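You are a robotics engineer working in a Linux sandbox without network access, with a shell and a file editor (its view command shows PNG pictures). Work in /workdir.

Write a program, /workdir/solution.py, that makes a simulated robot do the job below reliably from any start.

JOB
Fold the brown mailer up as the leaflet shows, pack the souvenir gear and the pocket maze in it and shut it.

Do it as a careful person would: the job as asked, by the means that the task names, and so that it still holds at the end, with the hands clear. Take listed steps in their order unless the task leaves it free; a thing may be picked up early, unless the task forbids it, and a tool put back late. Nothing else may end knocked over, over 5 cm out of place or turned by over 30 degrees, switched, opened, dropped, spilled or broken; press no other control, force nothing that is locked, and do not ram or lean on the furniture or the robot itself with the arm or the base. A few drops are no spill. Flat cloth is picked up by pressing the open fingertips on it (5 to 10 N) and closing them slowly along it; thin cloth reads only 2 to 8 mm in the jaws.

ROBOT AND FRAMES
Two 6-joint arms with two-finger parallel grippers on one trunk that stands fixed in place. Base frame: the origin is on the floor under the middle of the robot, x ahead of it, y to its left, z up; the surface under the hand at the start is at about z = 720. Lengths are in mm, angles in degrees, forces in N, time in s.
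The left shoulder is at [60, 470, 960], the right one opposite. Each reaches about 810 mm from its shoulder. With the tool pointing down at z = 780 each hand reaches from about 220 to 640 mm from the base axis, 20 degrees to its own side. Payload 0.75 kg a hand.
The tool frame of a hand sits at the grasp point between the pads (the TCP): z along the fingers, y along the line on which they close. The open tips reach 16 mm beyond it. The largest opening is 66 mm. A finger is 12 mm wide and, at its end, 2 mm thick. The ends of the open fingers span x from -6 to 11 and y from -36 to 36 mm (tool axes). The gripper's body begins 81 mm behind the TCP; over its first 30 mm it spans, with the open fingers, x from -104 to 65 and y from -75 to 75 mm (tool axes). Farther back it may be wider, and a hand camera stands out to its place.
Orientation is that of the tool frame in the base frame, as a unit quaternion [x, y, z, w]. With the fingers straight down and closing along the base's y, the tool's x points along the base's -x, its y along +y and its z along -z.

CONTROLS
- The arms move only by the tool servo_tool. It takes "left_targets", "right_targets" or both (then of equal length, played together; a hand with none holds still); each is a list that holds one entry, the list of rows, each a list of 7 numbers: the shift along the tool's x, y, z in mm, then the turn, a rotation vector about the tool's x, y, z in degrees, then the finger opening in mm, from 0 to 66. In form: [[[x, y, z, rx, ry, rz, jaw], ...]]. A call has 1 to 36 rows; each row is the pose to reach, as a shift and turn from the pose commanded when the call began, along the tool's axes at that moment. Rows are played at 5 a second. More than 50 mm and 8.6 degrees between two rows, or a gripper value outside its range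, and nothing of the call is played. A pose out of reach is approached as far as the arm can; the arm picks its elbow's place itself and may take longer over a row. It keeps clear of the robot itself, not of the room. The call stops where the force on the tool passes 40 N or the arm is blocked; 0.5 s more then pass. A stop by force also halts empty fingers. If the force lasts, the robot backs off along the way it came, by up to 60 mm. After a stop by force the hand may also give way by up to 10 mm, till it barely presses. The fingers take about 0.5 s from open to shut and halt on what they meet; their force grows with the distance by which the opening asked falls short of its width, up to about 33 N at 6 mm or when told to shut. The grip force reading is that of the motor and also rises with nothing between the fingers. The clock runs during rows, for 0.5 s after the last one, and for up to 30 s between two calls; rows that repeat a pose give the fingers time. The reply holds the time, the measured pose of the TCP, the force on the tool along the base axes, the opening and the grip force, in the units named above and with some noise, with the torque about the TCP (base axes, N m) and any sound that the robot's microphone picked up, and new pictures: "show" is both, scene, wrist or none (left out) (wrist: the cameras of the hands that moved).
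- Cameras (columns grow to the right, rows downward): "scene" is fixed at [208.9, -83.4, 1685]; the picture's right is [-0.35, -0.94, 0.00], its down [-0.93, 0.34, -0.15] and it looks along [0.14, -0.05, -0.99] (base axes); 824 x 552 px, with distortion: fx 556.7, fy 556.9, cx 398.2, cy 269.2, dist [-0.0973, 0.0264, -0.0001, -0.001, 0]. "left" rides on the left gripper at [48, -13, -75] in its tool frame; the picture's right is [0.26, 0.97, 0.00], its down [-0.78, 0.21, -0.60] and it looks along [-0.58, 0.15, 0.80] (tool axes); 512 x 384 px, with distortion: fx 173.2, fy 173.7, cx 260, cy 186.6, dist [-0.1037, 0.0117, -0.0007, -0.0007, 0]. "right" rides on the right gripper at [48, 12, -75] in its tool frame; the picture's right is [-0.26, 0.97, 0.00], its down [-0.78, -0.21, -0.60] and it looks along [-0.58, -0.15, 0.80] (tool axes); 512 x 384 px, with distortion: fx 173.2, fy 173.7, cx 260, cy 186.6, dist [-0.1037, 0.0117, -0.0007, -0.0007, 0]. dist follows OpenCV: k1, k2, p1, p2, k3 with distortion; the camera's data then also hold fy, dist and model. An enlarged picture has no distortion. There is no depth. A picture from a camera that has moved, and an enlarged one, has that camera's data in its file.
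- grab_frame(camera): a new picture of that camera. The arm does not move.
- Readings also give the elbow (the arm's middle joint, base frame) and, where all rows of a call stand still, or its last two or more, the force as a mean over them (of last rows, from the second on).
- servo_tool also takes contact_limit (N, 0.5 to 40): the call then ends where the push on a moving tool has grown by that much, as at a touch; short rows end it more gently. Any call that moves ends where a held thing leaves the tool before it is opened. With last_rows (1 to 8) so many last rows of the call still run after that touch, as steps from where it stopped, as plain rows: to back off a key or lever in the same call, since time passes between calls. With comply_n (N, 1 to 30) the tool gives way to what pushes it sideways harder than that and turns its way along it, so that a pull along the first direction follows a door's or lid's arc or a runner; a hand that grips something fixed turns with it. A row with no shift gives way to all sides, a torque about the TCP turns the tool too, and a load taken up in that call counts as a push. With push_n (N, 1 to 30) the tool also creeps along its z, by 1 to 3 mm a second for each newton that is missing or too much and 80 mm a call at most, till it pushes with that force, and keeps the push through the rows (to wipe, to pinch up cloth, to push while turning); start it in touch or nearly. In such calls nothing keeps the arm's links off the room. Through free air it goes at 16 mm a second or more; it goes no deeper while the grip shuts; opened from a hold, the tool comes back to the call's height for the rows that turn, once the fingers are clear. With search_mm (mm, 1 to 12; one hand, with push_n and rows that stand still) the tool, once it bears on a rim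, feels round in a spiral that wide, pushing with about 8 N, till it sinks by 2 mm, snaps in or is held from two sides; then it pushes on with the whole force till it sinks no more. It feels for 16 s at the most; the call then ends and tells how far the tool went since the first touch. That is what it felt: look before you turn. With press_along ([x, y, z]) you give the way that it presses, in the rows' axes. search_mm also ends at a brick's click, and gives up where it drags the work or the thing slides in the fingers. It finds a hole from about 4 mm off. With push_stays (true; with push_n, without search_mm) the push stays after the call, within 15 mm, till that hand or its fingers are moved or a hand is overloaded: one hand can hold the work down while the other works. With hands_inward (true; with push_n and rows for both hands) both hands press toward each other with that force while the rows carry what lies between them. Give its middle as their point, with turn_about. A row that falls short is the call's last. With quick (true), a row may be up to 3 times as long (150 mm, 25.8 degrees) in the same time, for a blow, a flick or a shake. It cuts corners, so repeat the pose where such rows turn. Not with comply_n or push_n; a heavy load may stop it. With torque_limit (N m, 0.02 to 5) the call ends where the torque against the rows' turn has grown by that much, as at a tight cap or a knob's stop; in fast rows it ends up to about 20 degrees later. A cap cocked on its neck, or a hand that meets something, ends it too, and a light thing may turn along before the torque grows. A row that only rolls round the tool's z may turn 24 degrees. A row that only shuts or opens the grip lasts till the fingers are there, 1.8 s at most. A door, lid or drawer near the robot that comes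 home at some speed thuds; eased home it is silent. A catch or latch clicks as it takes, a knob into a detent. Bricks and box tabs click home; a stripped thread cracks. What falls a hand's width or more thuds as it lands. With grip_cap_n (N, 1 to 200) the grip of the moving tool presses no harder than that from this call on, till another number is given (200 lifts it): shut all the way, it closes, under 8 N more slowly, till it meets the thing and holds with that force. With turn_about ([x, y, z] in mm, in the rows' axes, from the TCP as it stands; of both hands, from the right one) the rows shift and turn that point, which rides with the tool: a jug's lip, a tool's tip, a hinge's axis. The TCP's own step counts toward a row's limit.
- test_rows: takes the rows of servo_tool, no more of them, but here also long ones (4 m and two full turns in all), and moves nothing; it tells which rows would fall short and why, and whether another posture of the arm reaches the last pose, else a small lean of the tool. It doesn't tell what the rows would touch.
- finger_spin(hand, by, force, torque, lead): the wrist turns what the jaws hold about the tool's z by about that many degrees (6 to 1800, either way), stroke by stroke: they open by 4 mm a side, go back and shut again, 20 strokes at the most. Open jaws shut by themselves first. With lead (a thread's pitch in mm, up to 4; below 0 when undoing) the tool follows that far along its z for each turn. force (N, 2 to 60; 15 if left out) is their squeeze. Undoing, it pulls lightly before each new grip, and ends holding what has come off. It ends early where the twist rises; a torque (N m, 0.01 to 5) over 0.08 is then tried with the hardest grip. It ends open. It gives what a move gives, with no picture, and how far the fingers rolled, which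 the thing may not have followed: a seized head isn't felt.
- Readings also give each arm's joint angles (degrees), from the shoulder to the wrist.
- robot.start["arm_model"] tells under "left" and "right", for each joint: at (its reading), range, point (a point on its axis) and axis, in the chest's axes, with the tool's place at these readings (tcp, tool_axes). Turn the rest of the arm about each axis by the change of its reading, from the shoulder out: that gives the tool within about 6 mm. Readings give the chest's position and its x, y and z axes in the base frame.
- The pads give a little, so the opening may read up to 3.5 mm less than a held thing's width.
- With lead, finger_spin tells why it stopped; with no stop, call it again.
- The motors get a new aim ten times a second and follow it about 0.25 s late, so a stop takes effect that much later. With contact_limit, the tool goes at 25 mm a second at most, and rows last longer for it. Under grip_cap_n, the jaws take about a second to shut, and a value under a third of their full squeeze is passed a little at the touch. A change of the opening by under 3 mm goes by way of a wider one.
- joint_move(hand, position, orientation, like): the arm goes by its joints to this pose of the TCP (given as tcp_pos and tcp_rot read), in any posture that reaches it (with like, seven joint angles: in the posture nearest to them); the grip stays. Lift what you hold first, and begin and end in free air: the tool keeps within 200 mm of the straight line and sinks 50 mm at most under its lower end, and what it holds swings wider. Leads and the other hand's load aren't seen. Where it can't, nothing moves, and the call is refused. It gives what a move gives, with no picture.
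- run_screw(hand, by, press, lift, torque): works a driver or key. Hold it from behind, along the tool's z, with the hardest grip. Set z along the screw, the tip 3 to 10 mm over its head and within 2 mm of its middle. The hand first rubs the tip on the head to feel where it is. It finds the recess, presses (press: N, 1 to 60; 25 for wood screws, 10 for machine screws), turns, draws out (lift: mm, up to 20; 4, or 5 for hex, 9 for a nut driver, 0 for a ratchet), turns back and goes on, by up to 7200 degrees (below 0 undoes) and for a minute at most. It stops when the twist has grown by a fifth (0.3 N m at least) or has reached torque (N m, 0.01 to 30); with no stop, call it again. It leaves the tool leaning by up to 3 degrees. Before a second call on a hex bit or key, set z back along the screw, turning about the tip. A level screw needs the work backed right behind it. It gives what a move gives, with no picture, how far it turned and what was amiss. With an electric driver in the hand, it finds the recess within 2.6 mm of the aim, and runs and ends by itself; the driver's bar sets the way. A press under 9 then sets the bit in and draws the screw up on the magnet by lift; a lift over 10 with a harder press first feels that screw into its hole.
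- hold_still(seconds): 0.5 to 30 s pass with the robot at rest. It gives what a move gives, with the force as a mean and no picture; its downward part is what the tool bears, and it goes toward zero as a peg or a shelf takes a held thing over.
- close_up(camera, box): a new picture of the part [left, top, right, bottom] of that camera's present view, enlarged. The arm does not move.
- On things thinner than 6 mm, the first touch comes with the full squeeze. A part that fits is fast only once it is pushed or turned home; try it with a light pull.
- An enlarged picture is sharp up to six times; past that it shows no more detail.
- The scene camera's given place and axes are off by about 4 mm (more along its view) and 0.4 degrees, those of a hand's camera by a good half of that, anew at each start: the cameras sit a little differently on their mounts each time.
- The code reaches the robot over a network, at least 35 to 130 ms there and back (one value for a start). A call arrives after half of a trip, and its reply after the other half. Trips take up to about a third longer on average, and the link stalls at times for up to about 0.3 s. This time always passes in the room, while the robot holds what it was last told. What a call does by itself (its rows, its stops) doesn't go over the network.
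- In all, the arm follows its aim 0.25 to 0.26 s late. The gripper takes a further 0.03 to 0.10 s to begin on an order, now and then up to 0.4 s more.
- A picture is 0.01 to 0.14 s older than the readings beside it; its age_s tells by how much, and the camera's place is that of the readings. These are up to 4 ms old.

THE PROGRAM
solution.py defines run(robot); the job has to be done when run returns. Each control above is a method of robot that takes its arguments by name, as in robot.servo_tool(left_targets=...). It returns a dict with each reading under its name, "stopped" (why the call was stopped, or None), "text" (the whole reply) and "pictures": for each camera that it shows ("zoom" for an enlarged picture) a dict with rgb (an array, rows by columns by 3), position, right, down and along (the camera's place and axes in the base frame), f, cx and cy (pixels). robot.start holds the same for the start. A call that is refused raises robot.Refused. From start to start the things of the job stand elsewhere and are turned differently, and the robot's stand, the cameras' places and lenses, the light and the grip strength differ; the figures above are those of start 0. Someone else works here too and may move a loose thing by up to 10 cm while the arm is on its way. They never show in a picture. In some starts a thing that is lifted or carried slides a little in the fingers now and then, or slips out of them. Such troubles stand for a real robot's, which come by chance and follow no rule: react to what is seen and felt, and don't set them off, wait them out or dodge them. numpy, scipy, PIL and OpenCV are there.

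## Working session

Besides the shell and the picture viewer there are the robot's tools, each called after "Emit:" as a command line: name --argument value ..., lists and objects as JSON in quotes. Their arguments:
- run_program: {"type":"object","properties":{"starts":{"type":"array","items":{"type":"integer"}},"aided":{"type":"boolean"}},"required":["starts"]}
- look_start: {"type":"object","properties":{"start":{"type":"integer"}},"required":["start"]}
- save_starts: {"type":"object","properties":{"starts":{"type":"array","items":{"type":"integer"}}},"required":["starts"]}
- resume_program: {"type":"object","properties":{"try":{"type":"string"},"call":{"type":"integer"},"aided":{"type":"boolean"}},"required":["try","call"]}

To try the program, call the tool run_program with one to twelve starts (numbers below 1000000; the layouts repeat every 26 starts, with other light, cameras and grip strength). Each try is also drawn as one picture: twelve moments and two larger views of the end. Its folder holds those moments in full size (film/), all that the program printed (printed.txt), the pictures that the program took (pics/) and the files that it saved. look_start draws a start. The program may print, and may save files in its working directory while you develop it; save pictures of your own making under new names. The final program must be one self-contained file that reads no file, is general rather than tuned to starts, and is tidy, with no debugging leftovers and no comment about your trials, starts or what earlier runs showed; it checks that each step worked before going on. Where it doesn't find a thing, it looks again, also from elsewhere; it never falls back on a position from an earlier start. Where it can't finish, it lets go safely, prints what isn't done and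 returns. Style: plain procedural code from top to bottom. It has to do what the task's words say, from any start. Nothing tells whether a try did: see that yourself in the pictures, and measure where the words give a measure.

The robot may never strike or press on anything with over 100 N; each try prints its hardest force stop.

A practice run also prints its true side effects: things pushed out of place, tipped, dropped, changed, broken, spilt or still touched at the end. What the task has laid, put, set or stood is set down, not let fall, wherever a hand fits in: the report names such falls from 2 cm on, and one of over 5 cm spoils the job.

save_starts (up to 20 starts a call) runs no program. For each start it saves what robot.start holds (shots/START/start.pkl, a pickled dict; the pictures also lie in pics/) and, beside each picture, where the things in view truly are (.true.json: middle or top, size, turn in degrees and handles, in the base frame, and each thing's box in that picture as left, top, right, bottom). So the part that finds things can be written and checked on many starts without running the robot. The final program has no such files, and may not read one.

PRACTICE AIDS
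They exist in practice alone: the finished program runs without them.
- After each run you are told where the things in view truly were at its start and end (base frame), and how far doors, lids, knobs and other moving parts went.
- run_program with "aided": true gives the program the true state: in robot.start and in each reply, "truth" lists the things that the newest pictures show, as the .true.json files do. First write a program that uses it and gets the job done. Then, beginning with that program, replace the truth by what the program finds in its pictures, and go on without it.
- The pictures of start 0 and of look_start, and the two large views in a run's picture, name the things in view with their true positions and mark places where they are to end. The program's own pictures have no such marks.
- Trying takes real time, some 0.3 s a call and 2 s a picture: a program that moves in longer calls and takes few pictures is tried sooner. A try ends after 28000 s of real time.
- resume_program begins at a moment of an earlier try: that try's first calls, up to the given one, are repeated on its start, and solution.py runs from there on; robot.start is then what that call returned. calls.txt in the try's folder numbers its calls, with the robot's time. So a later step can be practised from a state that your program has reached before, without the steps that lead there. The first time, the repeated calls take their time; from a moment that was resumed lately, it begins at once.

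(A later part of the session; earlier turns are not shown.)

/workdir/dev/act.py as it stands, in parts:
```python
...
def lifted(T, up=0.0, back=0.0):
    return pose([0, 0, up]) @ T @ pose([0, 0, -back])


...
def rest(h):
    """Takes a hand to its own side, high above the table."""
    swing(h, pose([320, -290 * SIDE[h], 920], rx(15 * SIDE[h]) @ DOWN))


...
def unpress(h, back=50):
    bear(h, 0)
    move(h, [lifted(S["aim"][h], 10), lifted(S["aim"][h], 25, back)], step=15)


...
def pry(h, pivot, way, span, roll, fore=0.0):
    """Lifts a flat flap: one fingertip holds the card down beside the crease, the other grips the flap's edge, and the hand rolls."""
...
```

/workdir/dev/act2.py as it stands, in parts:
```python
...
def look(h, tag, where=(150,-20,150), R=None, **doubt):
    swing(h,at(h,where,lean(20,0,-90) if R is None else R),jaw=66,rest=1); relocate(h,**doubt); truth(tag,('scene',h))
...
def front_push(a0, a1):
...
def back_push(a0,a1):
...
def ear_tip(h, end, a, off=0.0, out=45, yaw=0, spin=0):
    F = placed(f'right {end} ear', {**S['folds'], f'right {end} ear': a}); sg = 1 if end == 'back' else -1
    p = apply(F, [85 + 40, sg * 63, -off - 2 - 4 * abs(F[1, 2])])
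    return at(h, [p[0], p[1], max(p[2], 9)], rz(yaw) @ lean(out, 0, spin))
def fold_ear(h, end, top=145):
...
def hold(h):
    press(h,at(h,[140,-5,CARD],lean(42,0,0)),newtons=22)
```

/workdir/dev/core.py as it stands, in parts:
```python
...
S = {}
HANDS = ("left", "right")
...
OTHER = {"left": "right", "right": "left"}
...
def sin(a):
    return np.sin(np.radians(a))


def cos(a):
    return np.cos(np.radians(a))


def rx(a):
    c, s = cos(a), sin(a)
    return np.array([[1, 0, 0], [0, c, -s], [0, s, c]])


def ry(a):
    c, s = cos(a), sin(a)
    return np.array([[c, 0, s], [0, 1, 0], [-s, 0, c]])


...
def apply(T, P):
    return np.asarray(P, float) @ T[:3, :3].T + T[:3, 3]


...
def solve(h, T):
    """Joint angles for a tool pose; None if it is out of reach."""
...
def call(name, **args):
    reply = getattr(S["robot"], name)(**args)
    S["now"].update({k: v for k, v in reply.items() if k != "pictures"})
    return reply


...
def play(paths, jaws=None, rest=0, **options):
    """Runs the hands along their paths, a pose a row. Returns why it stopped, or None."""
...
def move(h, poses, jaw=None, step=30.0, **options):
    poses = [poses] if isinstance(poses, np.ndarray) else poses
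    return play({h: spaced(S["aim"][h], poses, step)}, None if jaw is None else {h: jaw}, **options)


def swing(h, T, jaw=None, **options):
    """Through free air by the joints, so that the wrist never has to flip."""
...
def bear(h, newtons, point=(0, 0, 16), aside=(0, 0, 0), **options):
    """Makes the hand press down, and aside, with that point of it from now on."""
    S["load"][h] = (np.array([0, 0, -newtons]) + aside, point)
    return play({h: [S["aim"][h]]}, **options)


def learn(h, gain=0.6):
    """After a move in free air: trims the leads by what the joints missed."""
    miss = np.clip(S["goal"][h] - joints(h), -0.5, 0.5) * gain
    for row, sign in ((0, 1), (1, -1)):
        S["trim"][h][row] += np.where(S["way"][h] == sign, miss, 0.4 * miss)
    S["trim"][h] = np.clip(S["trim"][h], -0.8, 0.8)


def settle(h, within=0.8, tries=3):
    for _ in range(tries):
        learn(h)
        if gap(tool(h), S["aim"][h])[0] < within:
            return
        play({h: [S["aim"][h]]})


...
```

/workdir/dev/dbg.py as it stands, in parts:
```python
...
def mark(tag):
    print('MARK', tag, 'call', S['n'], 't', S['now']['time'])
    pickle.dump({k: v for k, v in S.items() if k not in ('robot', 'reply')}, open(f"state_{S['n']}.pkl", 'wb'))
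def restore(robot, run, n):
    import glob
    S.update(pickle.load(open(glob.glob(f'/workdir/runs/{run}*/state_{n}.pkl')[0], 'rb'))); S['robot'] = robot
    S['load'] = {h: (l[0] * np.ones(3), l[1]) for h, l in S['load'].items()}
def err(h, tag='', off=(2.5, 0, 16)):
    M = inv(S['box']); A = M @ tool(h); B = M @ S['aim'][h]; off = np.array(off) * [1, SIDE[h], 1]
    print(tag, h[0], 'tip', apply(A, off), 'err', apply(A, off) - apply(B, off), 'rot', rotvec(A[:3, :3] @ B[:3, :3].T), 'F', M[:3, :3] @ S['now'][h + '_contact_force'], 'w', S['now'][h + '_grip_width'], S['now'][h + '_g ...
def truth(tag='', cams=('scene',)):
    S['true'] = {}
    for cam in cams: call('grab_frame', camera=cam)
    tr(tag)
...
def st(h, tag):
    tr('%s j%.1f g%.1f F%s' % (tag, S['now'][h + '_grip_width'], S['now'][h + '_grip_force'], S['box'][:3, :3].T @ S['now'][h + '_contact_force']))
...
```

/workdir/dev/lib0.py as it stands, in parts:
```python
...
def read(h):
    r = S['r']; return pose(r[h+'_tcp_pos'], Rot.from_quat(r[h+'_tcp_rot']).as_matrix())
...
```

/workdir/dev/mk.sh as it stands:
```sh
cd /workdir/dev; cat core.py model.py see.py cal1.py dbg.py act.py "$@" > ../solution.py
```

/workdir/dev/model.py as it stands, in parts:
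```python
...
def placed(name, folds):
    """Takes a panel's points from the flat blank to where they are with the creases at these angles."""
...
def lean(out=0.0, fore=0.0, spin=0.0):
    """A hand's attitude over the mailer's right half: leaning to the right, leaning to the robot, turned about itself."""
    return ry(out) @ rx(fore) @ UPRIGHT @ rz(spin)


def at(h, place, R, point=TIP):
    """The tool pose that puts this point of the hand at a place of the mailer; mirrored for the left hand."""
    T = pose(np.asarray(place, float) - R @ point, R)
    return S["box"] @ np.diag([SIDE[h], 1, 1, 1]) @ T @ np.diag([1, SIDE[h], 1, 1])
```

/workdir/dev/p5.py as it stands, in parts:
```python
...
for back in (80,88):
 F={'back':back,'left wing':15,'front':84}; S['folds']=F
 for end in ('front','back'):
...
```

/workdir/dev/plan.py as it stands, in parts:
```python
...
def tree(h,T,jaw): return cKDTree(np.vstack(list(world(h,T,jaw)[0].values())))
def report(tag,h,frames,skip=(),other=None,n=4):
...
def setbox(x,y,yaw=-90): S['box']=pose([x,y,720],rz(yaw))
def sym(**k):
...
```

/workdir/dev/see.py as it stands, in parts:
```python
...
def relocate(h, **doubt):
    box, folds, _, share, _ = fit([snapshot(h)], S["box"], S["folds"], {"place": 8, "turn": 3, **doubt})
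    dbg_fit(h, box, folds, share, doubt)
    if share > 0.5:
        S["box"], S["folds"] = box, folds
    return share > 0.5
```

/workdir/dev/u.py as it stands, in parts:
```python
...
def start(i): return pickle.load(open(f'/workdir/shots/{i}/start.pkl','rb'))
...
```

View /workdir/pics/a.png

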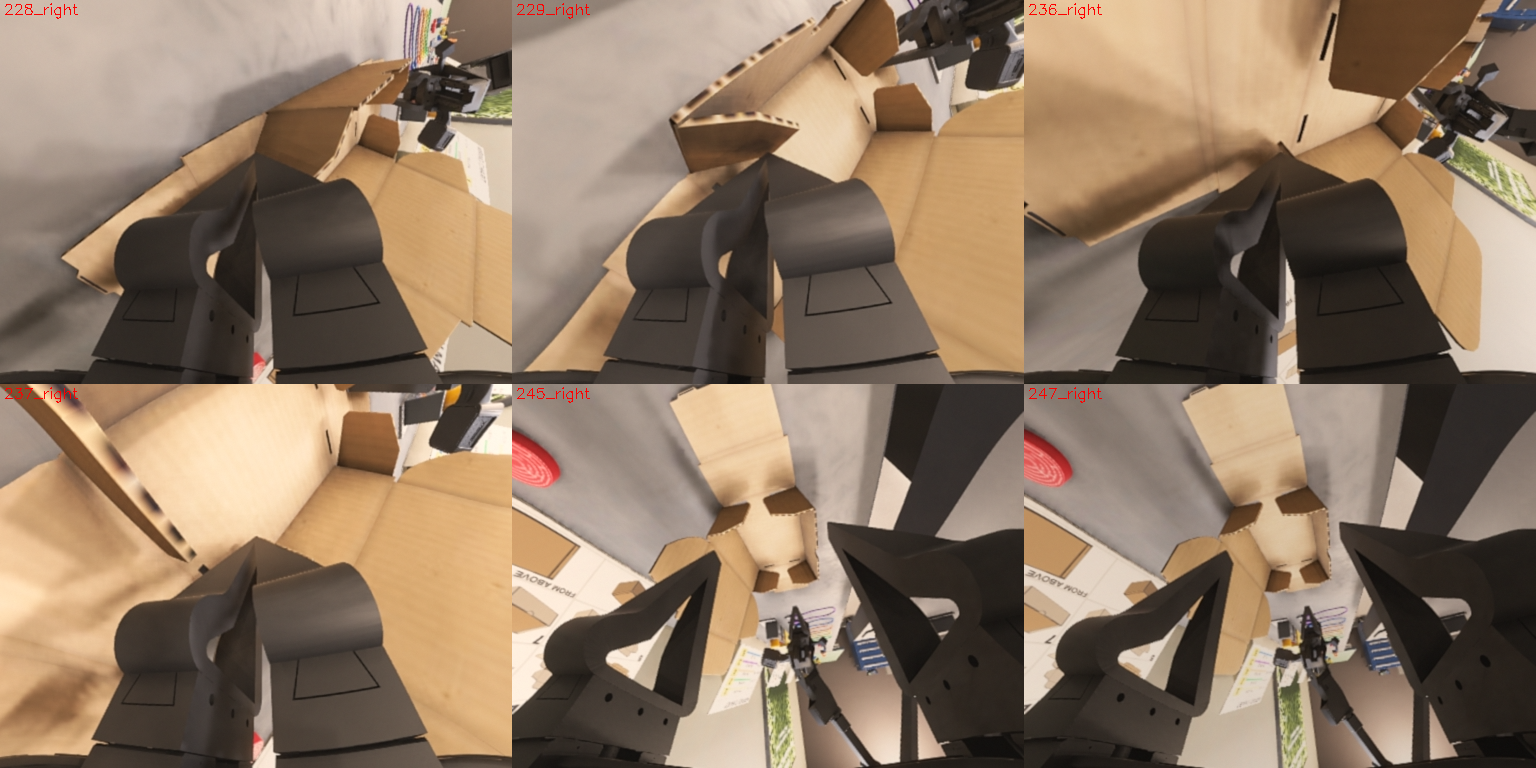

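```bash
cd /workdir/dev; cat >> act2.py <<'EOF'
def side_fork(h, a, r, tilt=57, jaw=66):
    return at(h, [88.3 + r * cos(a), 0, 4.0 + r * sin(a)], lean(tilt), (2.5, -jaw / 2, 16))
def roll_path():
    """(u, w, lean, jaw) of the inner fingertip"""
    return [(150,82,40,0),(120,100,35,0),(90,108,30,0),(70,105,25,0),(52,92,20,0),(44,75,16,0),(42,58,12,40),(46,42,8,60),(55,28,4,60),(66,20,2,50),(76,17,0,30)]
def roll_pose(h,u,w,tilt,jaw,v=0,fore=0,spin=0):
    return at(h,[u,v,w],lean(tilt,fore,spin),(2.5,jaw/2,16))
EOF
cat > p6.py <<'EOF'
from plan import *
import itertools
exec(open('act2.py').read())
setbox(358,34)
F={'back':80,'left wing':15,'front':83,**sym(front_ear=85,back_ear=85)}; S['folds']=F
for h in HANDS:
    o=OTHER[h]
    report(f'pry {h}',h,[(at(h,[149,0,2.4],ry(-a)@lean(),(2.5,31,16)),62,F) for a in (0,15,33)],n=5)
    report(f'fork {h}',h,[(side_fork(h,a,r),66,F) for a,r in ((0,140),(0,108),(30,100),(60,100),(95,100))],n=5)
    for fore,v in ((0,0),(12,0),(20,0),(15,-10)):
        report(f'roll {h} {fore} {v}',h,[(roll_pose(h,*p,v=v,fore=fore),p[3],F) for p in roll_path()],n=6)
    for u,out,fore,spin in ((35,18,10,-90),(35,18,10,90),(20,26,10,-90),(30,15,20,0),(30,15,15,-45),(45,12,10,-90)):
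        H=at(o,[u,0,2.4],lean(out,fore,spin)); t=tree(o,H,0)
        report(f'   hold {o} {u,out,fore,spin}',o,[(H,0,{**F,f'{o} outer':90,f'{o} top':90,f'{o} inner':90})],n=4)
        report(f'       roll',h,[(roll_pose(h,*p,fore=15),p[3],F) for p in roll_path()],other=t,n=3)
EOF
time python3 p6.py
```

```text
pry left d405-left wing 0; d405-lid 0; finger-left back ear 0; finger-left front ear 0; d405-tuck 19; | q3 [110.  85.] q4 [  0. -20.] q5min 37.0 q6 [40. 62.]
fork left rail-table 19; finger-left wing 36; q3 44; tip-left back ear 50; tip-left front ear 50; | q3 [128. 119.] q4 [89. 93.] q5min 45.0 q6 [-73. -45.]
roll left 0 0 d405-left wing 0; d405-lid 0; d405-tuck 0; tip-left front ear 5; tip-left back ear 6; finger-front 36; | q3 [124.  93.] q4 [72.  0.] q5min 35.0 q6 [-35.  49.]
roll left 12 0 d405-left wing 0; d405-tuck 0; d405-lid 0; tip-left front ear 4; tip-left back ear 7; q5 15; | q3 [133. 101.] q4 [ 99. -16.] q5min 18.0 q6 [-58.  66.]
roll left 20 0 q5 -2; tip-left front ear 3; tip-left back ear 8; d405-tuck 11; d405-lid 12; finger-front 14; | q3 [137. 105.] q4 [130. -32.] q5min 6.0 q6 [-84.  83.]
roll left 15 -10 tip-left front ear 1; q5 7; d405-lid 7; d405-tuck 8; d405-left wing 8; finger-front 11; | q3 [136. 104.] q4 [113. -22.] q5min 13.0 q6 [-69.  73.]
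   hold right (35, 18, 10, -90) finger-right inner 0; finger-right top 1; finger-right outer 6; finger-right front ear 7; | q3 [85. 85.] q4 [2. 2.] q5min 28.0 q6 [-33. -33.]
       roll d405-tuck 0; d405-lid 0; finger-other 0; | q3 [135. 103.] q4 [110. -22.] q5min 14.0 q6 [-67.  72.]
   hold right (35, 18, 10, 90) finger-right inner 0; finger-right top 0; finger-right outer 4; finger-right front ear 5; | q3 [87. 87.] q4 [3. 3.] q5min 27.0 q6 [147. 147.]
       roll d405-tuck 0; d405-lid 0; d405-left wing 4; | q3 [135. 103.] q4 [110. -22.] q5min 14.0 q6 [-67.  72.]
   hold right (20, 26, 10, -90) cam-right top 0; cam-right outer 2; cam-right front ear 3; cam-right inner 6; | q3 [88. 88.] q4 [17. 17.] q5min 19.0 q6 [-46. -46.]
       roll d405-tuck 0; d405-lid 0; rail-other 1; | q3 [135. 103.] q4 [110. -22.] q5min 14.0 q6 [-67.  72.]
   hold right (30, 15, 20, 0) cam-front 6; finger-right inner 7; d405-right wing 7; d405-lid 7; | q3 [86. 86.] q4 [-24. -24.] q5min 27.0 q6 [84. 84.]
       roll d405-tuck 0; d405-lid 0; rail-other 2; | q3 [135. 103.] q4 [110. -22.] q5min 14.0 q6 [-67.  72.]
   hold right (30, 15, 15, -45) finger-right inner 0; finger-right top 1; finger-right outer 4; finger-front 5; | q3 [84. 84.] q4 [-12. -12.] q5min 29.0 q6 [26. 26.]
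       roll d405-tuck 0; d405-lid 0; d405-left wing 4; | q3 [135. 103.] q4 [110. -22.] q5min 14.0 q6 [-67.  72.]
   hold right (45, 12, 10, -90) finger-right inner 0; finger-right top 0; finger-right front ear 2; finger-right outer 2; | q3 [82. 82.] q4 [-4. -4.] q5min 35.0 q6 [-28. -28.]
       roll d405-tuck 0; d405-lid 0; finger-other 0; | q3 [135. 103.] q4 [110. -22.] q5min 14.0 q6 [-67.  72.]
pry right d405-lid 0; d405-right wing 0; finger-right back ear 0; finger-right front ear 0; d405-tuck 19; | q3 [98. 65.] q4 [  0. -18.] q5min 44.0 q6 [47. 62.]
fork right rail-table 19; q5 47; q3 47; finger-right wing 48; tip-right back ear 50; | q3 [125. 109.] q4 [99. 94.] q5min 39.0 q6 [-70. -38.]
roll right 0 0 d405-lid 0; d405-right wing 0; d405-tuck 0; tip-right front ear 5; tip-right back ear 6; finger-front 36; | q3 [116.  76.] q4 [71.  0.] q5min 33.0 q6 [-25.  54.]
roll right 12 0 d405-tuck 0; d405-lid 0; d405-right wing 0; tip-right front ear 4; tip-right back ear 7; q5 12; | q3 [124.  85.] q4 [100. -14.] q5min 16.0 q6 [-49.  68.]
roll right 20 0 q5 -4; tip-right front ear 3; tip-right back ear 8; d405-tuck 11; d405-lid 12; finger-front 14; | q3 [128.  89.] q4 [138. -27.] q5min 5.0 q6 [-83.  80.]
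roll right 15 -10 tip-right front ear 1; q5 4; d405-lid 7; d405-tuck 8; d405-right wing 8; finger-front 11; | q3 [127.  88.] q4 [116. -19.] q5min 11.0 q6 [-63.  74.]
   hold left (35, 18, 10, -90) finger-left inner 0; finger-left top 1; finger-left outer 6; finger-left front ear 7; | q3 [101. 101.] q4 [8. 8.] q5min 20.0 q6 [-43. -43.]
       roll d405-tuck 0; d405-lid 0; rail-other 1; | q3 [126.  86.] q4 [112. -19.] q5min 12.0 q6 [-60.  72.]
   hold left (35, 18, 10, 90) finger-left inner 0; finger-left top 0; finger-left outer 4; finger-left front ear 5; | q3 [102. 102.] q4 [9. 9.] q5min 19.0 q6 [136. 136.]
       roll d405-tuck 0; d405-lid 0; d405-right wing 4; | q3 [126.  86.] q4 [112. -19.] q5min 12.0 q6 [-60.  72.]
   hold left (20, 26, 10, -90) cam-left top 0; cam-left outer 2; cam-left front ear 3; cam-left inner 6; | q3 [104. 104.] q4 [37. 37.] q5min 13.0 q6 [-71. -71.]
       roll d405-tuck 0; d405-lid 0; rail-other 1; | q3 [126.  86.] q4 [112. -19.] q5min 12.0 q6 [-60.  72.]
   hold left (30, 15, 20, 0) d405-left wing 3; cam-front 6; finger-left inner 7; d405-lid 7; | q3 [103. 103.] q4 [-32. -32.] q5min 17.0 q6 [89. 89.]
       roll d405-tuck 0; d405-lid 0; rail-other 2; | q3 [126.  86.] q4 [112. -19.] q5min 12.0 q6 [-60.  72.]
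   hold left (30, 15, 15, -45) finger-left inner 0; finger-left top 1; finger-left outer 4; finger-front 5; | q3 [101. 101.] q4 [-12. -12.] q5min 20.0 q6 [23. 23.]
       roll d405-tuck 0; d405-lid 0; d405-right wing 4; | q3 [126.  86.] q4 [112. -19.] q5min 12.0 q6 [-60.  72.]
   hold left (45, 12, 10, -90) finger-left inner 0; finger-left top 0; finger-left front ear 2; finger-left outer 2; | q3 [99. 99.] q4 [-2. -2.] q5min 26.0 q6 [-34. -34.]
       roll d405-tuck 0; d405-lid 0; finger-other 1; | q3 [126.  86.] q4 [112. -19.] q5min 12.0 q6 [-60.  72.]
real	0m10.874s
user	0m9.494s
sys	0m0.487s
```

```bash
cd /workdir/dev
python3 - <<'EOF'
import pickle
s=pickle.load(open('/workdir/shots/23/start.pkl','rb'))
for h in ('left',):
    m=s['arm_model'][h]
    print([ (j.get('range')) for j in (m['joints'] if 'joints' in m else m.values()) if isinstance(j,dict)])
EOF
cat >> act2.py <<'EOF'
def roll_path():
    """(u, w, lean, spin, jaw) of the inner fingertip"""
    return [(165,80,40,-90,0),(125,100,36,-90,0),(95,108,30,-110,0),(72,105,22,-145,0),(54,92,15,-175,0),(45,75,12,-180,0),(43,58,10,-180,40),(47,42,8,-180,56),(55,28,4,-180,50),(66,20,2,-180,36),(76,17,0,-180,20)]
def roll_pose(h,u,w,tilt,spin,jaw,v=0):
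    return at(h,[u,v,w],lean(tilt,0,spin),(2.5,-jaw/2,16))
def pinch_pose(h,a,u=48,r=38,out=20):
    return at(h,apply(placed('front',{'front':a}),[u,-52.4-r,1.2]),rx(90-a)@lean(out,0,-90))
EOF
cat > p6.py <<'EOF'
from plan import *
import itertools
exec(open('act2.py').read())
setbox(356,34)
for back in (75,86):
  F={'back':back,'left wing':15,'front':83,**sym(front_ear=85,back_ear=85)}; S['folds']=F
  for h in HANDS:
    o=OTHER[h]
    if back==75: report(f'pry {h}',h,[(at(h,[149,0,2.4],ry(-a)@lean(),(2.5,31,16)),62,{'back':45,'left wing':15,'front':14}) for a in (0,15,33)],n=5)
    H=pinch_pose(o,83); t=tree(o,H,0)
    report(f'   hold {o}',o,[(H,j,{**F,f'{o} outer':90,f'{o} top':90,f'{o} inner':90}) for j in (0,30)],n=5,skip=('front',))
    report(f'roll {h}',h,[(roll_pose(h,*p),p[4],F) for p in roll_path()],n=6,other=t,skip=('ear',))
    print([round(solve(h,roll_pose(h,*p))[5]) for p in roll_path()])
EOF
time python3 p6.py
```

```text
[]
pry left d405-left wing 22; d405-lid 30; finger-left back ear 41; finger-left front ear 42; q2 42; | q3 [110.  85.] q4 [  0. -20.] q5min 37.0 q6 [41. 62.]
   hold right finger-right inner 7; finger-right top 8; finger-right outer 12; q5 26; rail-platform 40; | q3 [98. 98.] q4 [9. 9.] q5min 26.0 q6 [-38. -38.]
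roll left cam-left wing 8; cam-lid 17; q6 27; motor-other 28; rail-other 28; cam-tuck 31; | q3 [126.  93.] q4 [72. -0.] q5min 35.0 q6 [-127. -130.]
[-127, -107, -105, -119, -136, -137, -138, -137, -133, -132, -130]
pry right q2 24; d405-right wing 27; d405-lid 30; q5max 34; stretch 38; | q3 [98. 66.] q4 [  0. -18.] q5min 43.0 q6 [47. 62.]
   hold left finger-left inner 7; finger-left top 8; finger-left outer 12; q5 16; rail-platform 40; | q3 [113. 113.] q4 [17. 17.] q5min 19.0 q6 [-51. -51.]
roll right cam-lid 17; cam-right wing 17; motor-other 28; rail-other 28; cam-tuck 31; q6 35; | q3 [119.  76.] q4 [73. -0.] q5min 32.0 q6 [-118. -125.]
[-118, -95, -92, -108, -128, -130, -130, -130, -127, -126, -125]
   hold right finger-right inner 7; finger-right top 8; finger-right outer 12; q5 26; rail-platform 40; | q3 [98. 98.] q4 [9. 9.] q5min 26.0 q6 [-38. -38.]
roll left cam-left wing 0; cam-lid 0; cam-tuck 1; rail-tuck 8; finger-left wing 22; q6 27; | q3 [126.  93.] q4 [72. -0.] q5min 35.0 q6 [-127. -130.]
[-127, -107, -105, -119, -136, -137, -138, -137, -133, -132, -130]
   hold left finger-left inner 7; finger-left top 8; finger-left outer 12; q5 16; rail-platform 40; | q3 [113. 113.] q4 [17. 17.] q5min 19.0 q6 [-51. -51.]
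roll right cam-lid 0; cam-right wing 0; cam-tuck 1; rail-tuck 8; motor-other 28; rail-other 28; | q3 [119.  76.] q4 [73. -0.] q5min 32.0 q6 [-118. -125.]
[-118, -95, -92, -108, -128, -130, -130, -130, -127, -126, -125]
real	0m6.038s
user	0m4.139s
sys	0m0.451s
```

```bash
cd /workdir/dev; python3 - <<'EOF'
s=open('act2.py').read()
s=s.replace("{**S['folds'], f'right {end} ear': a}); sg","{end: 89, f'right {end} ear': a}); sg")
open('act2.py','w').write(s)
EOF
cat >> act2.py <<'EOF'
def pinch(h):
    T=pinch_pose(h,S['folds']['front'])
    swing(h,lifted(T,0,70),jaw=30); move(h,T,step=15); learn(h); move(h,T,jaw=0,rest=2); st(h,'pinched')
    bear(h,12); st(h,'borne')
def unpinch(h):
    bear(h,0); move(h,S['aim'][h],jaw=30,rest=1); move(h,lifted(S['aim'][h],0,70))
def raise_side(h):
    swing(h,lifted(side_fork(h,0,140),60),jaw=66); move(h,lifted(side_fork(h,0,140),8),step=15); settle(h)
    move(h,[side_fork(h,0,136),side_fork(h,0,106)],step=6,show='wrist'); st(h,'under'); err(h,off=(2.5,-33,16))
    play({h:[side_fork(h,a,102) for a in np.arange(2,46,3)]},show='both'); st(h,'45')
    play({h:[side_fork(h,a,100) for a in np.arange(48,101,4)]},show='both'); st(h,'100')
    call('hold_still',seconds=3)
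    play({h:[side_fork(h,a,100) for a in np.arange(96,50,-6)]})
    move(h,lifted(S['aim'][h],30,40)); truth('raised',('scene',h))
def roll_side(h):
    P=roll_path()
    swing(h,lifted(roll_pose(h,*P[0]),40,30),jaw=0)
    for p in P:
        move(h,roll_pose(h,*p,v=-6),jaw=p[4],step=6,show='both'); st(h,str(p))
    move(h,S['aim'][h],jaw=0,rest=3,show='both'); st(h,'squeezed')
    move(h,S['aim'][h],jaw=30,rest=2); move(h,lifted(S['aim'][h],90)); truth('rolled',('scene',h))
EOF
cat > e18.py <<'EOF'
def run(robot):
    restore(robot,'034',95)
    try:
        for h in HANDS:
            print(pry(h,(149,0),(1,0),61.6,30)); S['folds'][h+' inner']=13; truth('pried',('scene',h)); rest(h)
        h='left'
        print(pry(h,(50,-49.5),(0,-1),62,33)); S['folds']['front']=14; look(h,'pried',front=10); mark('front pried')
        front_push(S['folds']['front'],150); rest('right'); S['folds']['front']=85; look(h,'pushed',front=15,back=3); rest(h); mark('front up')
        back_push(S['folds']['back'],152); rest('right'); S['folds']['back']=85; look(h,'pushed',front=3,back=15); rest(h); mark('back up')
        for h in ('left','right'):
            hold(OTHER[h])
            for end in ('front','back'): fold_ear(h,end)
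            unpress(OTHER[h]); look(h,'ears',front=4,back=4); mark('ears')
        rest('left'); rest('right'); truth('end'); mark('ears done')
    except Failed as e: print(e)
EOF
sh mk.sh act2.py e18.py
```

```text
(no output)
```

Emit:
resume_program --try "034_start23" --call 95 --aided true

```text
start 23: the program ran to its end; ended at 488 s after 156 calls; force stops 0; side effects: none; picture: runs/037_start23/film.png
truly, at the start (base frame, mm): brown mailer middle [297.0, -27.0, 721.0], turned -95.0 degrees; souvenir gear middle [378.0, -250.0, 728.0], turned -75.0 degrees; brown mailer inside top [301.0, -27.0, 723.0], turned -95.0 degrees; pocket maze middle [591.0, -198.0, 728.0], turned 14.0 degrees; brown mailer left outer wall middle [308.0, 91.0, 721.0], turned to -0.0 degrees (shut 90.0, open 0.0); brown mailer left back ear middle [387.0, 73.0, 721.0], turned to 0.0 degrees (shut 90.0, open 0.0); brown mailer left wall top middle [311.0, 123.0, 721.0], turned to 0.0 degrees (shut 90.0, open 0.0); brown mailer left inner wall middle [314.0, 156.0, 721.0], turned to 0.0 degrees (shut 90.0, open 0.0); brown mailer back wall middle [379.0, -34.0, 721.0], turned to -0.0 degrees (shut 90.0, open 0.0); brown mailer left front ear middle [227.0, 88.0, 721.0], turned to -0.0 degrees (shut 90.0, open 0.0); brown mailer left lid wing middle [468.0, 56.0, 721.0], turned to 0.0 degrees (shut 90.0, open 0.0); brown mailer front wall middle [216.0, -19.0, 721.0], turned to 0.0 degrees (shut 90.0, open 0.0); brown mailer lid middle [459.0, -42.0, 721.0], turned to -0.0 degrees (shut 90.0, open 0.0); brown mailer right lid wing middle [450.0, -140.0, 721.0], turned to 0.0 degrees (shut 90.0, open 0.0); brown mailer right back ear middle [367.0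, -142.0, 721.0], turned to 0.0 degrees (shut 90.0, open 0.0); brown mailer right inner wall middle [280.0, -209.0, 721.0], turned to 0.0 degrees (shut 90.0, open 0.0)
truly, at the end (base frame, mm): brown mailer middle [355.0, 37.0, 722.0], turned -93.0 degrees; souvenir gear middle [378.0, -250.0, 728.0], turned -75.0 degrees; brown mailer inside top [359.0, 36.0, 723.0], turned -93.0 degrees; pocket maze middle [591.0, -198.0, 728.0], turned 14.0 degrees; brown mailer left inner wall middle [363.0, 219.0, 726.0], turned to 7.8 degrees (shut 90.0, open 0.0); brown mailer left lid wing middle [426.0, 131.0, 831.0], turned to 11.4 degrees (shut 90.0, open 0.0); brown mailer left wall top middle [362.0, 187.0, 722.0], turned to 1.3 degrees (shut 90.0, open 0.0); brown mailer left front ear middle [320.0, 128.0, 754.0], turned to 76.3 degrees (shut 90.0, open 0.0); brown mailer right inner wall middle [346.0, -146.0, 728.0], turned to 11.7 degrees (shut 90.0, open 0.0); brown mailer left outer wall middle [360.0, 154.0, 722.0], turned to -0.0 degrees (shut 90.0, open 0.0); brown mailer left back ear middle [395.0, 124.0, 754.0], turned to 78.2 degrees (shut 90.0, open 0.0); brown mailer right lid wing middle [421.0, -65.0, 830.0], turned to 0.1 degrees (shut 90.0, open 0.0); brown mailer right wall top middle [348.0, -114.0, 722.0], turned to 1.0 degrees (shut 90.0, open 0.0); purple plug middle [400.0, 468.0, 728.0], turned -90.0 degrees; brown mailer tuck flap middle [434.0, 33.0, 906.0], turned to 0.3 degrees (shut 90.0, open 0.0); brown mailer right outer wall middle [349.0, -81.0, 722.0], turned to 0.0 degrees (shut 90.0, open 0.0)
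truly, parts that move: brown mailer left outer wall turns from 90 (shut) to 0 (open) degrees: -0 at the start, -0.3 to 0.3 on the way, -0 at the end; brown mailer left back ear turns from 90 (shut) to 0 (open) degrees: 0 at the start, -1.1 to 135.2 on the way, 78.2 at the end; brown mailer left wall top turns from 90 (shut) to 0 (open) degrees: 0 at the start, -1.9 to 5.6 on the way, 1.3 at the end; brown mailer left inner wall turns from 90 (shut) to 0 (open) degrees: 0 at the start, 0 to 29.2 on the way, 7.8 at the end; brown mailer back wall turns from 90 (shut) to 0 (open) degrees: -0 at the start, -0 to 97.3 on the way, 77.5 at the end; brown mailer left front ear turns from 90 (shut) to 0 (open) degrees: -0 at the start, -16.6 to 132.2 on the way, 76.3 at the end; brown mailer left lid wing turns from 90 (shut) to 0 (open) degrees: 0 at the start, 0 to 15.2 on the way, 11.4 at the end; brown mailer front wall turns from 90 (shut) to 0 (open) degrees: 0 at the start, 0 to 142.4 on the way, 74.8 at the end
 j0.4 g16.9 F[-4.1 -4.6  3.9] TRUTH [354.0, 35.0, 723.0] -92.0 1 bw=81.9 fw=66.4 lbe=-1.1 lfe=130.3 liw=7.6 lwt=-1.2 rbe=-1.1 rfe=-4.4 riw=11.7 rwt=1.2
 l tip [-57.5 -22.8  11.4] err [-1.6  1.6 -0.9] rot [-0.1 -0.3  0.2] F [-4.1 -4.6  3.9] w 0.4 16.9
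at j0.4 g17.1 F[-2.7 -4.9  4. ] TRUTH [354.0, 35.0, 721.0] -92.0 0 bw=81.8 fw=67.4 lbe=-1.1 lfe=76.5 liw=7.7 llw=11.4 lwt=-1.2 rbe=-1.1 rfe=-4.4 riw=11.7 rwt=1.2
45 j0.4 g17.0 F[ 1.5  6.6 -7.4] TRUTH [354.0, 35.0, 721.0] -92.0 0 lbe=36.7 lfe=76.5 liw=7.7 llw=11.4 lwt=-1.2 rbe=-1.1 rfe=-4.4 riw=11.7 rwt=1.2
top j0.4 g16.3 F[-3.4 -4.6  3.3] TRUTH [354.0, 35.0, 722.0] -92.0 0 bw=68.3 fw=67.4 lbe=133.5 lfe=76.5 llw=11.4 lwt=-1.2 rbe=-1.1 rfe=-4.4 riw=11.7 rwt=1.2
 l tip [-56.   23.2   9.9] err [-0.1 -1.2 -2.4] rot [-0.   0.  -0.1] F [-3.4 -4.6  3.3] w 0.4 16.3
  fit left 0.93 [355.4  37.1] -92.7 moved [-0.1  0.7] f=65.9 b=71.6
ears TRUTH [354.0, 35.0, 721.0] -92.0 0 lbe=78.3 lfe=76.4 liw=7.7 llw=11.4 lwt=-1.1 rbe=-1.1 rfe=-4.4 riw=11.7 rwt=1.2
MARK ears call 224 t 424.0
at j0.0 g15.5 F[17.6 -4.7  6.2] TRUTH [354.0, 36.0, 722.0] -92.0 0 bw=68.1 fw=69.1 lbe=78.3 lfe=76.4 liw=7.7 llw=11.4 lwt=1.7 rbe=-1.1 rfe=-5.0 riw=11.7 rwt=1.0
45 j0.0 g15.9 F[ 4.4 -6.3  3.5] TRUTH [354.0, 37.0, 722.0] -93.0 0 fw=74.6 lbe=78.3 lfe=76.4 liw=7.7 llw=11.4 lwt=1.7 rbe=-1.0 rfe=50.6 riw=11.7 rwt=1.0
top j0.0 g15.5 F[ 6.5 -4.2  5. ] TRUTH [354.0, 37.0, 722.0] -93.0 0 bw=68.2 fw=74.8 lbe=78.2 lfe=76.4 liw=7.7 llw=11.4 lwt=1.7 rbe=-1.0 rfe=144.2 riw=11.7 rwt=1.0
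 r tip [ 52.  -24.   17.1] err [-3.9  0.4  4.8] rot [ 0.4  0.7 -0.1] F [ 6.5 -4.2  5. ] w 0.0 15.5
at j0.0 g15.9 F[17.4 -4.9 10.8] TRUTH [355.0, 37.0, 722.0] -93.0 0 bw=67.7 fw=74.8 lbe=78.2 lfe=76.4 liw=7.7 llw=11.4 lwt=1.7 rbe=1.7 rfe=84.5 riw=11.7 rwt=1.0
45 j0.0 g15.9 F[-4.2  7.6 -6.6] TRUTH [355.0, 37.0, 722.0] -93.0 0 bw=85.3 lbe=78.2 lfe=76.4 liw=7.7 llw=11.4 lwt=1.7 rbe=50.4 rfe=84.5 riw=11.7 rwt=1.0
top j0.0 g15.6 F[ 7.7 -4.7  5. ] TRUTH [355.0, 37.0, 721.0] -93.0 0 bw=78.3 fw=74.8 lbe=78.2 lfe=76.4 liw=7.7 lwt=1.7 rbe=141.3 rfe=84.5 rwt=1.0
 r tip [51.  18.9 14.7] err [-4.9 -5.5  2.4] rot [0.  0.2 0.7] F [ 7.7 -4.7  5. ] w 0.0 15.6
  fit right 0.90 [354.4  36.7] -93.0 moved [ 0.5 -1. ] f=72.7 b=79.5
ears TRUTH [355.0, 37.0, 722.0] -93.0 0 lbe=78.2 lfe=76.3 liw=7.8 llw=11.4 lwt=1.3 rbe=83.2 rfe=84.5 riw=11.7 rwt=1.0
MARK ears call 248 t 480.9
end TRUTH [355.0, 37.0, 722.0] -93.0 0 lbe=78.2 lfe=76.3 liw=7.8 llw=11.4 lwt=1.3 riw=11.7 rwt=1.0
MARK ears done call 251 t 488.1
```

```bash
cd /workdir; grep -v '^ [lr] tip\|^at \|^45 ' runs/037_start23/printed.txt | cut -c1-190 | head -48
```

```text
  fit left 0.90 [346.3  33. ] -90.7 moved [ 0.3 -0.3] 
shut j60.4 g5.7 F[-2.  -1.6 20.7] TRUTH [346.0, 33.0, 722.0] -90.0 0 bw=43.8 llw=14.6
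firm j60.5 g12.4 F[-3.9 -4.5 21.7] TRUTH [346.0, 33.0, 722.0] -90.0 0 bw=43.8 llw=14.6
rolled j59.2 g10.7 F[-6.3 -4.3 22. ] TRUTH [347.0, 33.0, 722.0] -90.0 0 bw=43.7 liw=29.2 llw=14.6 lwt=5.6
True
pried TRUTH [346.0, 25.0, 722.0] -90.0 0 bw=43.4 liw=7.2 llw=14.5 lwt=-1.5
  fit right 1.00 [346.  24.] -90.6 moved [ 9.  -0.2] 
shut j63.3 g6.1 F[ 6.  -2.7 22.1] TRUTH [346.0, 25.0, 722.0] -90.0 0 bw=43.4 liw=7.2 llw=14.5 lwt=-1.4 rwt=1.0
firm j62.7 g12.7 F[ 7.2 -4.9 21.2] TRUTH [346.0, 25.0, 722.0] -90.0 0 bw=43.4 liw=7.3 lwt=-1.4 rwt=1.4
rolled j59.8 g11.8 F[10.2 -6.6 25.1] TRUTH [346.0, 25.0, 722.0] -90.0 0 bw=43.4 liw=7.3 lwt=-1.4 riw=30.9 rwt=4.8
stopped: stopped in row 1 (right hand): the held thing left the tool; the commanded pose is now the measured one
True
pried TRUTH [347.0, 33.0, 722.0] -90.0 0 bw=43.3 liw=7.4 lwt=-1.4 riw=11.9
  fit left 0.97 [346.5  30.2] -91.1 moved [-6.2  0.4] 
shut j61.1 g5.4 F[-3.8 -3.3 21.4] TRUTH [347.0, 33.0, 721.0] -90.0 0 bw=43.3 liw=7.4 llw=14.5 lwt=-1.4 riw=11.9
firm j60.9 g11.8 F[-4.3 -5.  22.9] TRUTH [347.0, 33.0, 722.0] -90.0 0 bw=43.3 fw=0.8 liw=7.4 llw=14.5 lwt=-1.4
rolled j55.8 g12.6 F[-8.6 -8.5 24.2] TRUTH [347.0, 33.0, 721.0] -90.0 0 bw=43.3 fw=35.5 liw=7.5 llw=14.5 lwt=-1.4
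True
  fit left 0.92 [349.3  34.2] -90.8 moved [-4.1  2.8] f=15.4
pried TRUTH [350.0, 33.0, 721.0] -90.0 0 bw=43.2 fw=13.9 liw=7.5 llw=14.5 lwt=-1.3 riw=11.8
MARK front pried call 155 t 268.4
  fit left 0.92 [348.9  30.1] -90.7 moved [ 4.1 -0.4] f=14.6
touch j66.1 g0.0 F[-7.6 -4.   2.1] TRUTH [350.0, 33.0, 721.0] -90.0 0 bw=43.2 fw=13.7 liw=7.5 lwt=-1.3 riw=11.8
  fit left 0.90 [352.2  31.9] -92.2 moved [-1.8  3.2] f=70.9
80 j66.1 g0.0 F[-8.9 -8.4  0.6] TRUTH [352.0, 34.0, 721.0] -92.0 0 bw=43.2 fw=72.0 lwt=-1.3 riw=11.8
top j66.1 g0.1 F[-10.4 -11.2   9.4] TRUTH [353.0, 34.0, 721.0] -92.0 0 bw=43.2 fw=140.4 lfe=-9.9 lwt=-1.3 rfe=-9.9 riw=11.8
  fit left 0.90 [353.   36.3] -93.2 moved [-4.5  0.7] f=82.1 b=41.9
pushed TRUTH [354.0, 34.0, 721.0] -92.0 0 bw=43.2 fw=83.4 lfe=-4.4 liw=7.6 llw=14.5 lwt=-1.3 riw=11.8
MARK front up call 181 t 318.3
under j0.0 g15.6 F[ -5.2 -11.6   4.8] TRUTH [354.0, 34.0, 722.0] -92.0 0 bw=45.6 fw=83.4 lfe=-4.4 liw=7.6 llw=15.2 lwt=-1.3 rfe=-4.4 riw=11.8 rwt=1.2
100 j0.0 g15.7 F[ 2.4 10.8 -5.4] TRUTH [354.0, 34.0, 724.0] -92.0 2 bw=97.3 llw=14.9 l=3.3 rfe=-4.4 riw=11.8 row=1.6 rwt=1.2
top j0.0 g15.5 F[-0.4  4.5  6.1] TRUTH [354.0, 34.0, 722.0] -92.0 0 fw=83.4 llw=14.8 lwt=-1.2 l=19.1 rbe=-4.8 rfe=-4.4 riw=11.8 rwt=1.2
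  fit left 0.87 [354.8  37. ] -92.4 moved [-0.8  1.7] f=78.8 b=85.9
pushed TRUTH [354.0, 35.0, 722.0] -92.0 0 bw=81.9 fw=81.7 lbe=-1.1 lfe=-4.4 liw=7.6 llw=11.4 lwt=-1.2 l=6.6 riw=11.8
MARK back up call 200 t 367.2
top j0.4 g16.9 F[-4.1 -4.6  3.9] TRUTH [354.0, 35.0, 723.0] -92.0 1 bw=81.9 fw=66.4 lbe=-1.1 lfe=130.3 liw=7.6 lwt=-1.2 rbe=-1.1 rfe=-4.4 riw=11.7 rwt=1.2
top j0.4 g16.3 F[-3.4 -4.6  3.3] TRUTH [354.0, 35.0, 722.0] -92.0 0 bw=68.3 fw=67.4 lbe=133.5 lfe=76.5 llw=11.4 lwt=-1.2 rbe=-1.1 rfe=-4.4 riw=11.7 rwt=1.2
  fit left 0.93 [355.4  37.1] -92.7 moved [-0.1  0.7] f=65.9 b=71.6
ears TRUTH [354.0, 35.0, 721.0] -92.0 0 lbe=78.3 lfe=76.4 liw=7.7 llw=11.4 lwt=-1.1 rbe=-1.1 rfe=-4.4 riw=11.7 rwt=1.2
MARK ears call 224 t 424.0
top j0.0 g15.5 F[ 6.5 -4.2  5. ] TRUTH [354.0, 37.0, 722.0] -93.0 0 bw=68.2 fw=74.8 lbe=78.2 lfe=76.4 liw=7.7 llw=11.4 lwt=1.7 rbe=-1.0 rfe=144.2 riw=11.7 rwt=1.0
top j0.0 g15.6 F[ 7.7 -4.7  5. ] TRUTH [355.0, 37.0, 721.0] -93.0 0 bw=78.3 fw=74.8 lbe=78.2 lfe=76.4 liw=7.7 lwt=1.7 rbe=141.3 rfe=84.5 rwt=1.0
  fit right 0.90 [354.4  36.7] -93.0 moved [ 0.5 -1. ] f=72.7 b=79.5
ears TRUTH [355.0, 37.0, 722.0] -93.0 0 lbe=78.2 lfe=76.3 liw=7.8 llw=11.4 lwt=1.3 rbe=83.2 rfe=84.5 riw=11.7 rwt=1.0
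MARK ears call 248 t 480.9
end TRUTH [355.0, 37.0, 722.0] -93.0 0 lbe=78.2 lfe=76.3 liw=7.8 llw=11.4 lwt=1.3 riw=11.7 rwt=1.0
MARK ears done call 251 t 488.1
```

```bash
cd /workdir/dev; cat > e19.py <<'EOF'
def run(robot):
    restore(robot,'037',251)
    try:
        h='right'; look(h,'start',front=4,back=4)
        pinch(OTHER[h]); relocate(h,front=4); raise_side(h); mark('raised'); roll_side(h); unpinch(OTHER[h]); look(h,'done',front=6,back=6); mark('side')
    except Failed as e: print(e)
EOF
sh mk.sh act2.py e19.py
```

```text
(no output)
```

Emit:
resume_program --try "037_start23" --call 251 --aided true

```text
start 23: the program ran to its end; ended at 565 s after 46 calls; force stops 0; side effects: none; picture: runs/038_start23/film.png
truly, at the start (base frame, mm): brown mailer middle [297.0, -27.0, 721.0], turned -95.0 degrees; souvenir gear middle [378.0, -250.0, 728.0], turned -75.0 degrees; brown mailer inside top [301.0, -27.0, 723.0], turned -95.0 degrees; pocket maze middle [591.0, -198.0, 728.0], turned 14.0 degrees; brown mailer left outer wall middle [308.0, 91.0, 721.0], turned to -0.0 degrees (shut 90.0, open 0.0); brown mailer left back ear middle [387.0, 73.0, 721.0], turned to 0.0 degrees (shut 90.0, open 0.0); brown mailer left wall top middle [311.0, 123.0, 721.0], turned to 0.0 degrees (shut 90.0, open 0.0); brown mailer left inner wall middle [314.0, 156.0, 721.0], turned to 0.0 degrees (shut 90.0, open 0.0); brown mailer back wall middle [379.0, -34.0, 721.0], turned to -0.0 degrees (shut 90.0, open 0.0); brown mailer left front ear middle [227.0, 88.0, 721.0], turned to -0.0 degrees (shut 90.0, open 0.0); brown mailer left lid wing middle [468.0, 56.0, 721.0], turned to 0.0 degrees (shut 90.0, open 0.0); brown mailer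 front wall middle [216.0, -19.0, 721.0], turned to 0.0 degrees (shut 90.0, open 0.0); brown mailer lid middle [459.0, -42.0, 721.0], turned to -0.0 degrees (shut 90.0, open 0.0); brown mailer right lid wing middle [450.0, -140.0, 721.0], turned to 0.0 degrees (shut 90.0, open 0.0); brown mailer right back ear middle [367.0, -142.0, 721.0], turned to 0.0 degrees (shut 90.0, open 0.0); brown mailer right inner wall middle [280.0, -209.0, 721.0], turned to 0.0 degrees (shut 90.0, open 0.0)
truly, at the end (base frame, mm): brown mailer middle [359.0, 65.0, 721.0], turned -90.0 degrees; souvenir gear middle [378.0, -214.0, 728.0], turned -75.0 degrees; brown mailer inside top [363.0, 65.0, 723.0], turned -90.0 degrees; pocket maze middle [591.0, -198.0, 728.0], turned 14.0 degrees; brown mailer front wall middle [278.0, 65.0, 727.0], turned to 9.9 degrees (shut 90.0, open 0.0); brown mailer left front ear middle [279.0, 173.0, 727.0], turned to 0.6 degrees (shut 90.0, open 0.0); brown mailer right lid wing middle [435.0, -33.0, 829.0], turned to 0.1 degrees (shut 90.0, open 0.0); brown mailer left back ear middle [396.0, 152.0, 754.0], turned to 85.5 degrees (shut 90.0, open 0.0); brown mailer left lid wing middle [430.0, 163.0, 830.0], turned to 14.7 degrees (shut 90.0, open 0.0); brown mailer lid middle [435.0, 65.0, 829.0], turned to 3.1 degrees (shut 90.0, open 0.0); brown mailer left outer wall middle [359.0, 183.0, 722.0], turned to 0.0 degrees (shut 90.0, open 0.0); brown mailer back wall middle [419.0, 65.0, 750.0], turned to 76.1 degrees (shut 90.0, open 0.0); brown mailer right inner wall middle [359.0, -118.0, 726.0], turned to 9.6 degrees (shut 90.0, open 0.0); brown mailer left wall top middle [359.0, 216.0, 722.0], turned to 1.0 degrees (shut 90.0, open 0.0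); brown mailer tuck flap middle [449.0, 65.0, 904.0], turned to 0.3 degrees (shut 90.0, open 0.0); brown mailer right back ear middle [413.0, -42.0, 750.0], turned to 14.8 degrees (shut 90.0, open 0.0)
truly, parts that move: brown mailer left outer wall turns from 90 (shut) to 0 (open) degrees: -0 at the start, -0.2 to 0.6 on the way, 0 at the end; brown mailer left back ear turns from 90 (shut) to 0 (open) degrees: 0 at the start, -9.6 to 146.8 on the way, 85.5 at the end; brown mailer left wall top turns from 90 (shut) to 0 (open) degrees: 0 at the start, 0 to 6.1 on the way, 1 at the end; brown mailer left inner wall turns from 90 (shut) to 0 (open) degrees: 0 at the start, 0 to 29 on the way, 10 at the end; brown mailer back wall turns from 90 (shut) to 0 (open) degrees: -0 at the start, -0 to 96.6 on the way, 76.1 at the end; brown mailer left front ear turns from 90 (shut) to 0 (open) degrees: -0 at the start, -0 to 0.6 on the way, 0.6 at the end; brown mailer left lid wing turns from 90 (shut) to 0 (open) degrees: 0 at the start, 0 to 14.8 on the way, 14.7 at the end; brown mailer front wall turns from 90 (shut) to 0 (open) degrees: 0 at the start, 0 to 35.2 on the way, 9.9 at the end
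 liw=10.0 llw=14.7 lwt=1.0 l=3.2 rbe=14.9 riw=8.9
 r tip [191.2   1.    9.8] err [-3.1  1.   5.8] rot [0.5 0.5 0.1] F [ 6.1 -5.  11.9] w 64.2 0.1
45 j65.8 g0.1 F[ 0.9 -1.8 -5.4] TRUTH [359.0, 65.0, 721.0] -90.0 0 bw=76.1 fw=9.9 lbe=85.5 lwt=1.0 rbe=14.8 riw=9.6
100 j65.8 g0.1 F[ 6.8 -5.7  2.2] TRUTH [359.0, 65.0, 721.0] -90.0 0 bw=76.1 fw=9.9 lbe=85.5 lwt=1.0 l=3.1 rbe=14.8
raised TRUTH [359.0, 65.0, 721.0] -90.0 0 bw=76.1 fw=9.9 lbe=85.5 liw=10.0 llw=14.7 lwt=1.0 l=3.1 riw=9.6
MARK raised call 273 t 528.0
(165, 80, 40, -90, 0) j0.0 g16.1 F[ 4.8 -4.5  3. ] TRUTH [359.0, 65.0, 721.0] -90.0 0 bw=76.1 fw=9.9 lbe=85.5 liw=10.0 llw=14.7 lwt=1.0 l=3.1 rbe=14.8 riw=9.6
(125, 100, 36, -90, 0) j0.0 g16.6 F[ 5.6 -6.5  1.2] TRUTH [359.0, 65.0, 721.0] -90.0 0 bw=76.1 fw=9.9 lbe=85.5 lwt=1.0 l=3.1 rbe=14.8 riw=9.6
(95, 108, 30, -110, 0) j0.0 g16.0 F[ 6.9 -5.7  0.4] TRUTH [359.0, 65.0, 721.0] -90.0 0 bw=76.1 fw=9.9 lbe=85.5 lwt=1.0 l=3.1 rbe=14.8 riw=9.6
(72, 105, 22, -145, 0) j0.0 g16.7 F[ 6.8 -5.4  2.2] TRUTH [359.0, 65.0, 721.0] -90.0 0 bw=76.1 fw=9.9 lbe=85.5 lwt=1.0 l=3.1 rbe=14.8 riw=9.6
(54, 92, 15, -175, 0) j0.0 g16.9 F[ 9.5 -6.9  0.4] TRUTH [359.0, 65.0, 721.0] -90.0 0 bw=76.1 fw=9.9 lbe=85.5 lwt=1.0 l=3.1 rbe=14.8
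(45, 75, 12, -180, 0) j0.0 g16.6 F[ 9.9 -7.3  1. ] TRUTH [359.0, 65.0, 721.0] -90.0 0 bw=76.1 fw=9.9 lbe=85.5 lwt=1.0 l=3.1 rbe=14.8 riw=9.6
(43, 58, 10, -180, 40) j40.0 g0.1 F[-4.   3.1  2.7] TRUTH [359.0, 65.0, 721.0] -90.0 0 bw=76.1 fw=9.9 lbe=85.5 lwt=1.0 l=3.1 rbe=14.8 riw=9.6
(47, 42, 8, -180, 56) j55.9 g0.1 F[-3.1  2.2  2.8] TRUTH [359.0, 65.0, 721.0] -90.0 0 bw=76.1 fw=9.9 lbe=85.5 lwt=1.0 l=3.1 rbe=14.8 riw=9.6
(55, 28, 4, -180, 50) j50.2 g0.0 F[ 9.9 -6.4  2.2] TRUTH [359.0, 65.0, 721.0] -90.0 0 bw=76.1 fw=9.9 lbe=85.5 lwt=1.0 l=3.1 rbe=14.8 riw=9.6
(66, 20, 2, -180, 36) j36.0 g0.1 F[ 8.8 -6.4  1.4] TRUTH [359.0, 65.0, 721.0] -90.0 0 bw=76.1 fw=9.9 lbe=85.5 lwt=1.0 l=3.1 rbe=14.8 riw=9.6
(76, 17, 0, -180, 20) j20.1 g0.0 F[ 9.8 -6.8  1.5] TRUTH [359.0, 65.0, 721.0] -90.0 0 bw=76.1 fw=9.9 lbe=85.5 lwt=1.0 l=3.1 rbe=14.8 riw=9.6
squeezed j0.1 g16.7 F[-1.4  1.2  2. ] TRUTH [359.0, 65.0, 721.0] -90.0 0 bw=76.1 fw=9.9 lbe=85.5 lwt=1.0 l=3.1 rbe=14.8 riw=9.6
rolled TRUTH [359.0, 65.0, 721.0] -90.0 0 bw=76.1 fw=9.9 lbe=85.5 lwt=1.0 l=3.1 rbe=14.8 riw=9.6
  fit right 0.41 [359.8  35.2] -89.9 moved [5.7 2. ] f=95.7 b=80.7
done TRUTH [359.0, 65.0, 721.0] -90.0 0 bw=76.1 fw=9.9 lbe=85.5 llw=14.7 lwt=1.0 l=3.1 rbe=14.8 riw=9.6
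MARK side call 297 t 564.0
```

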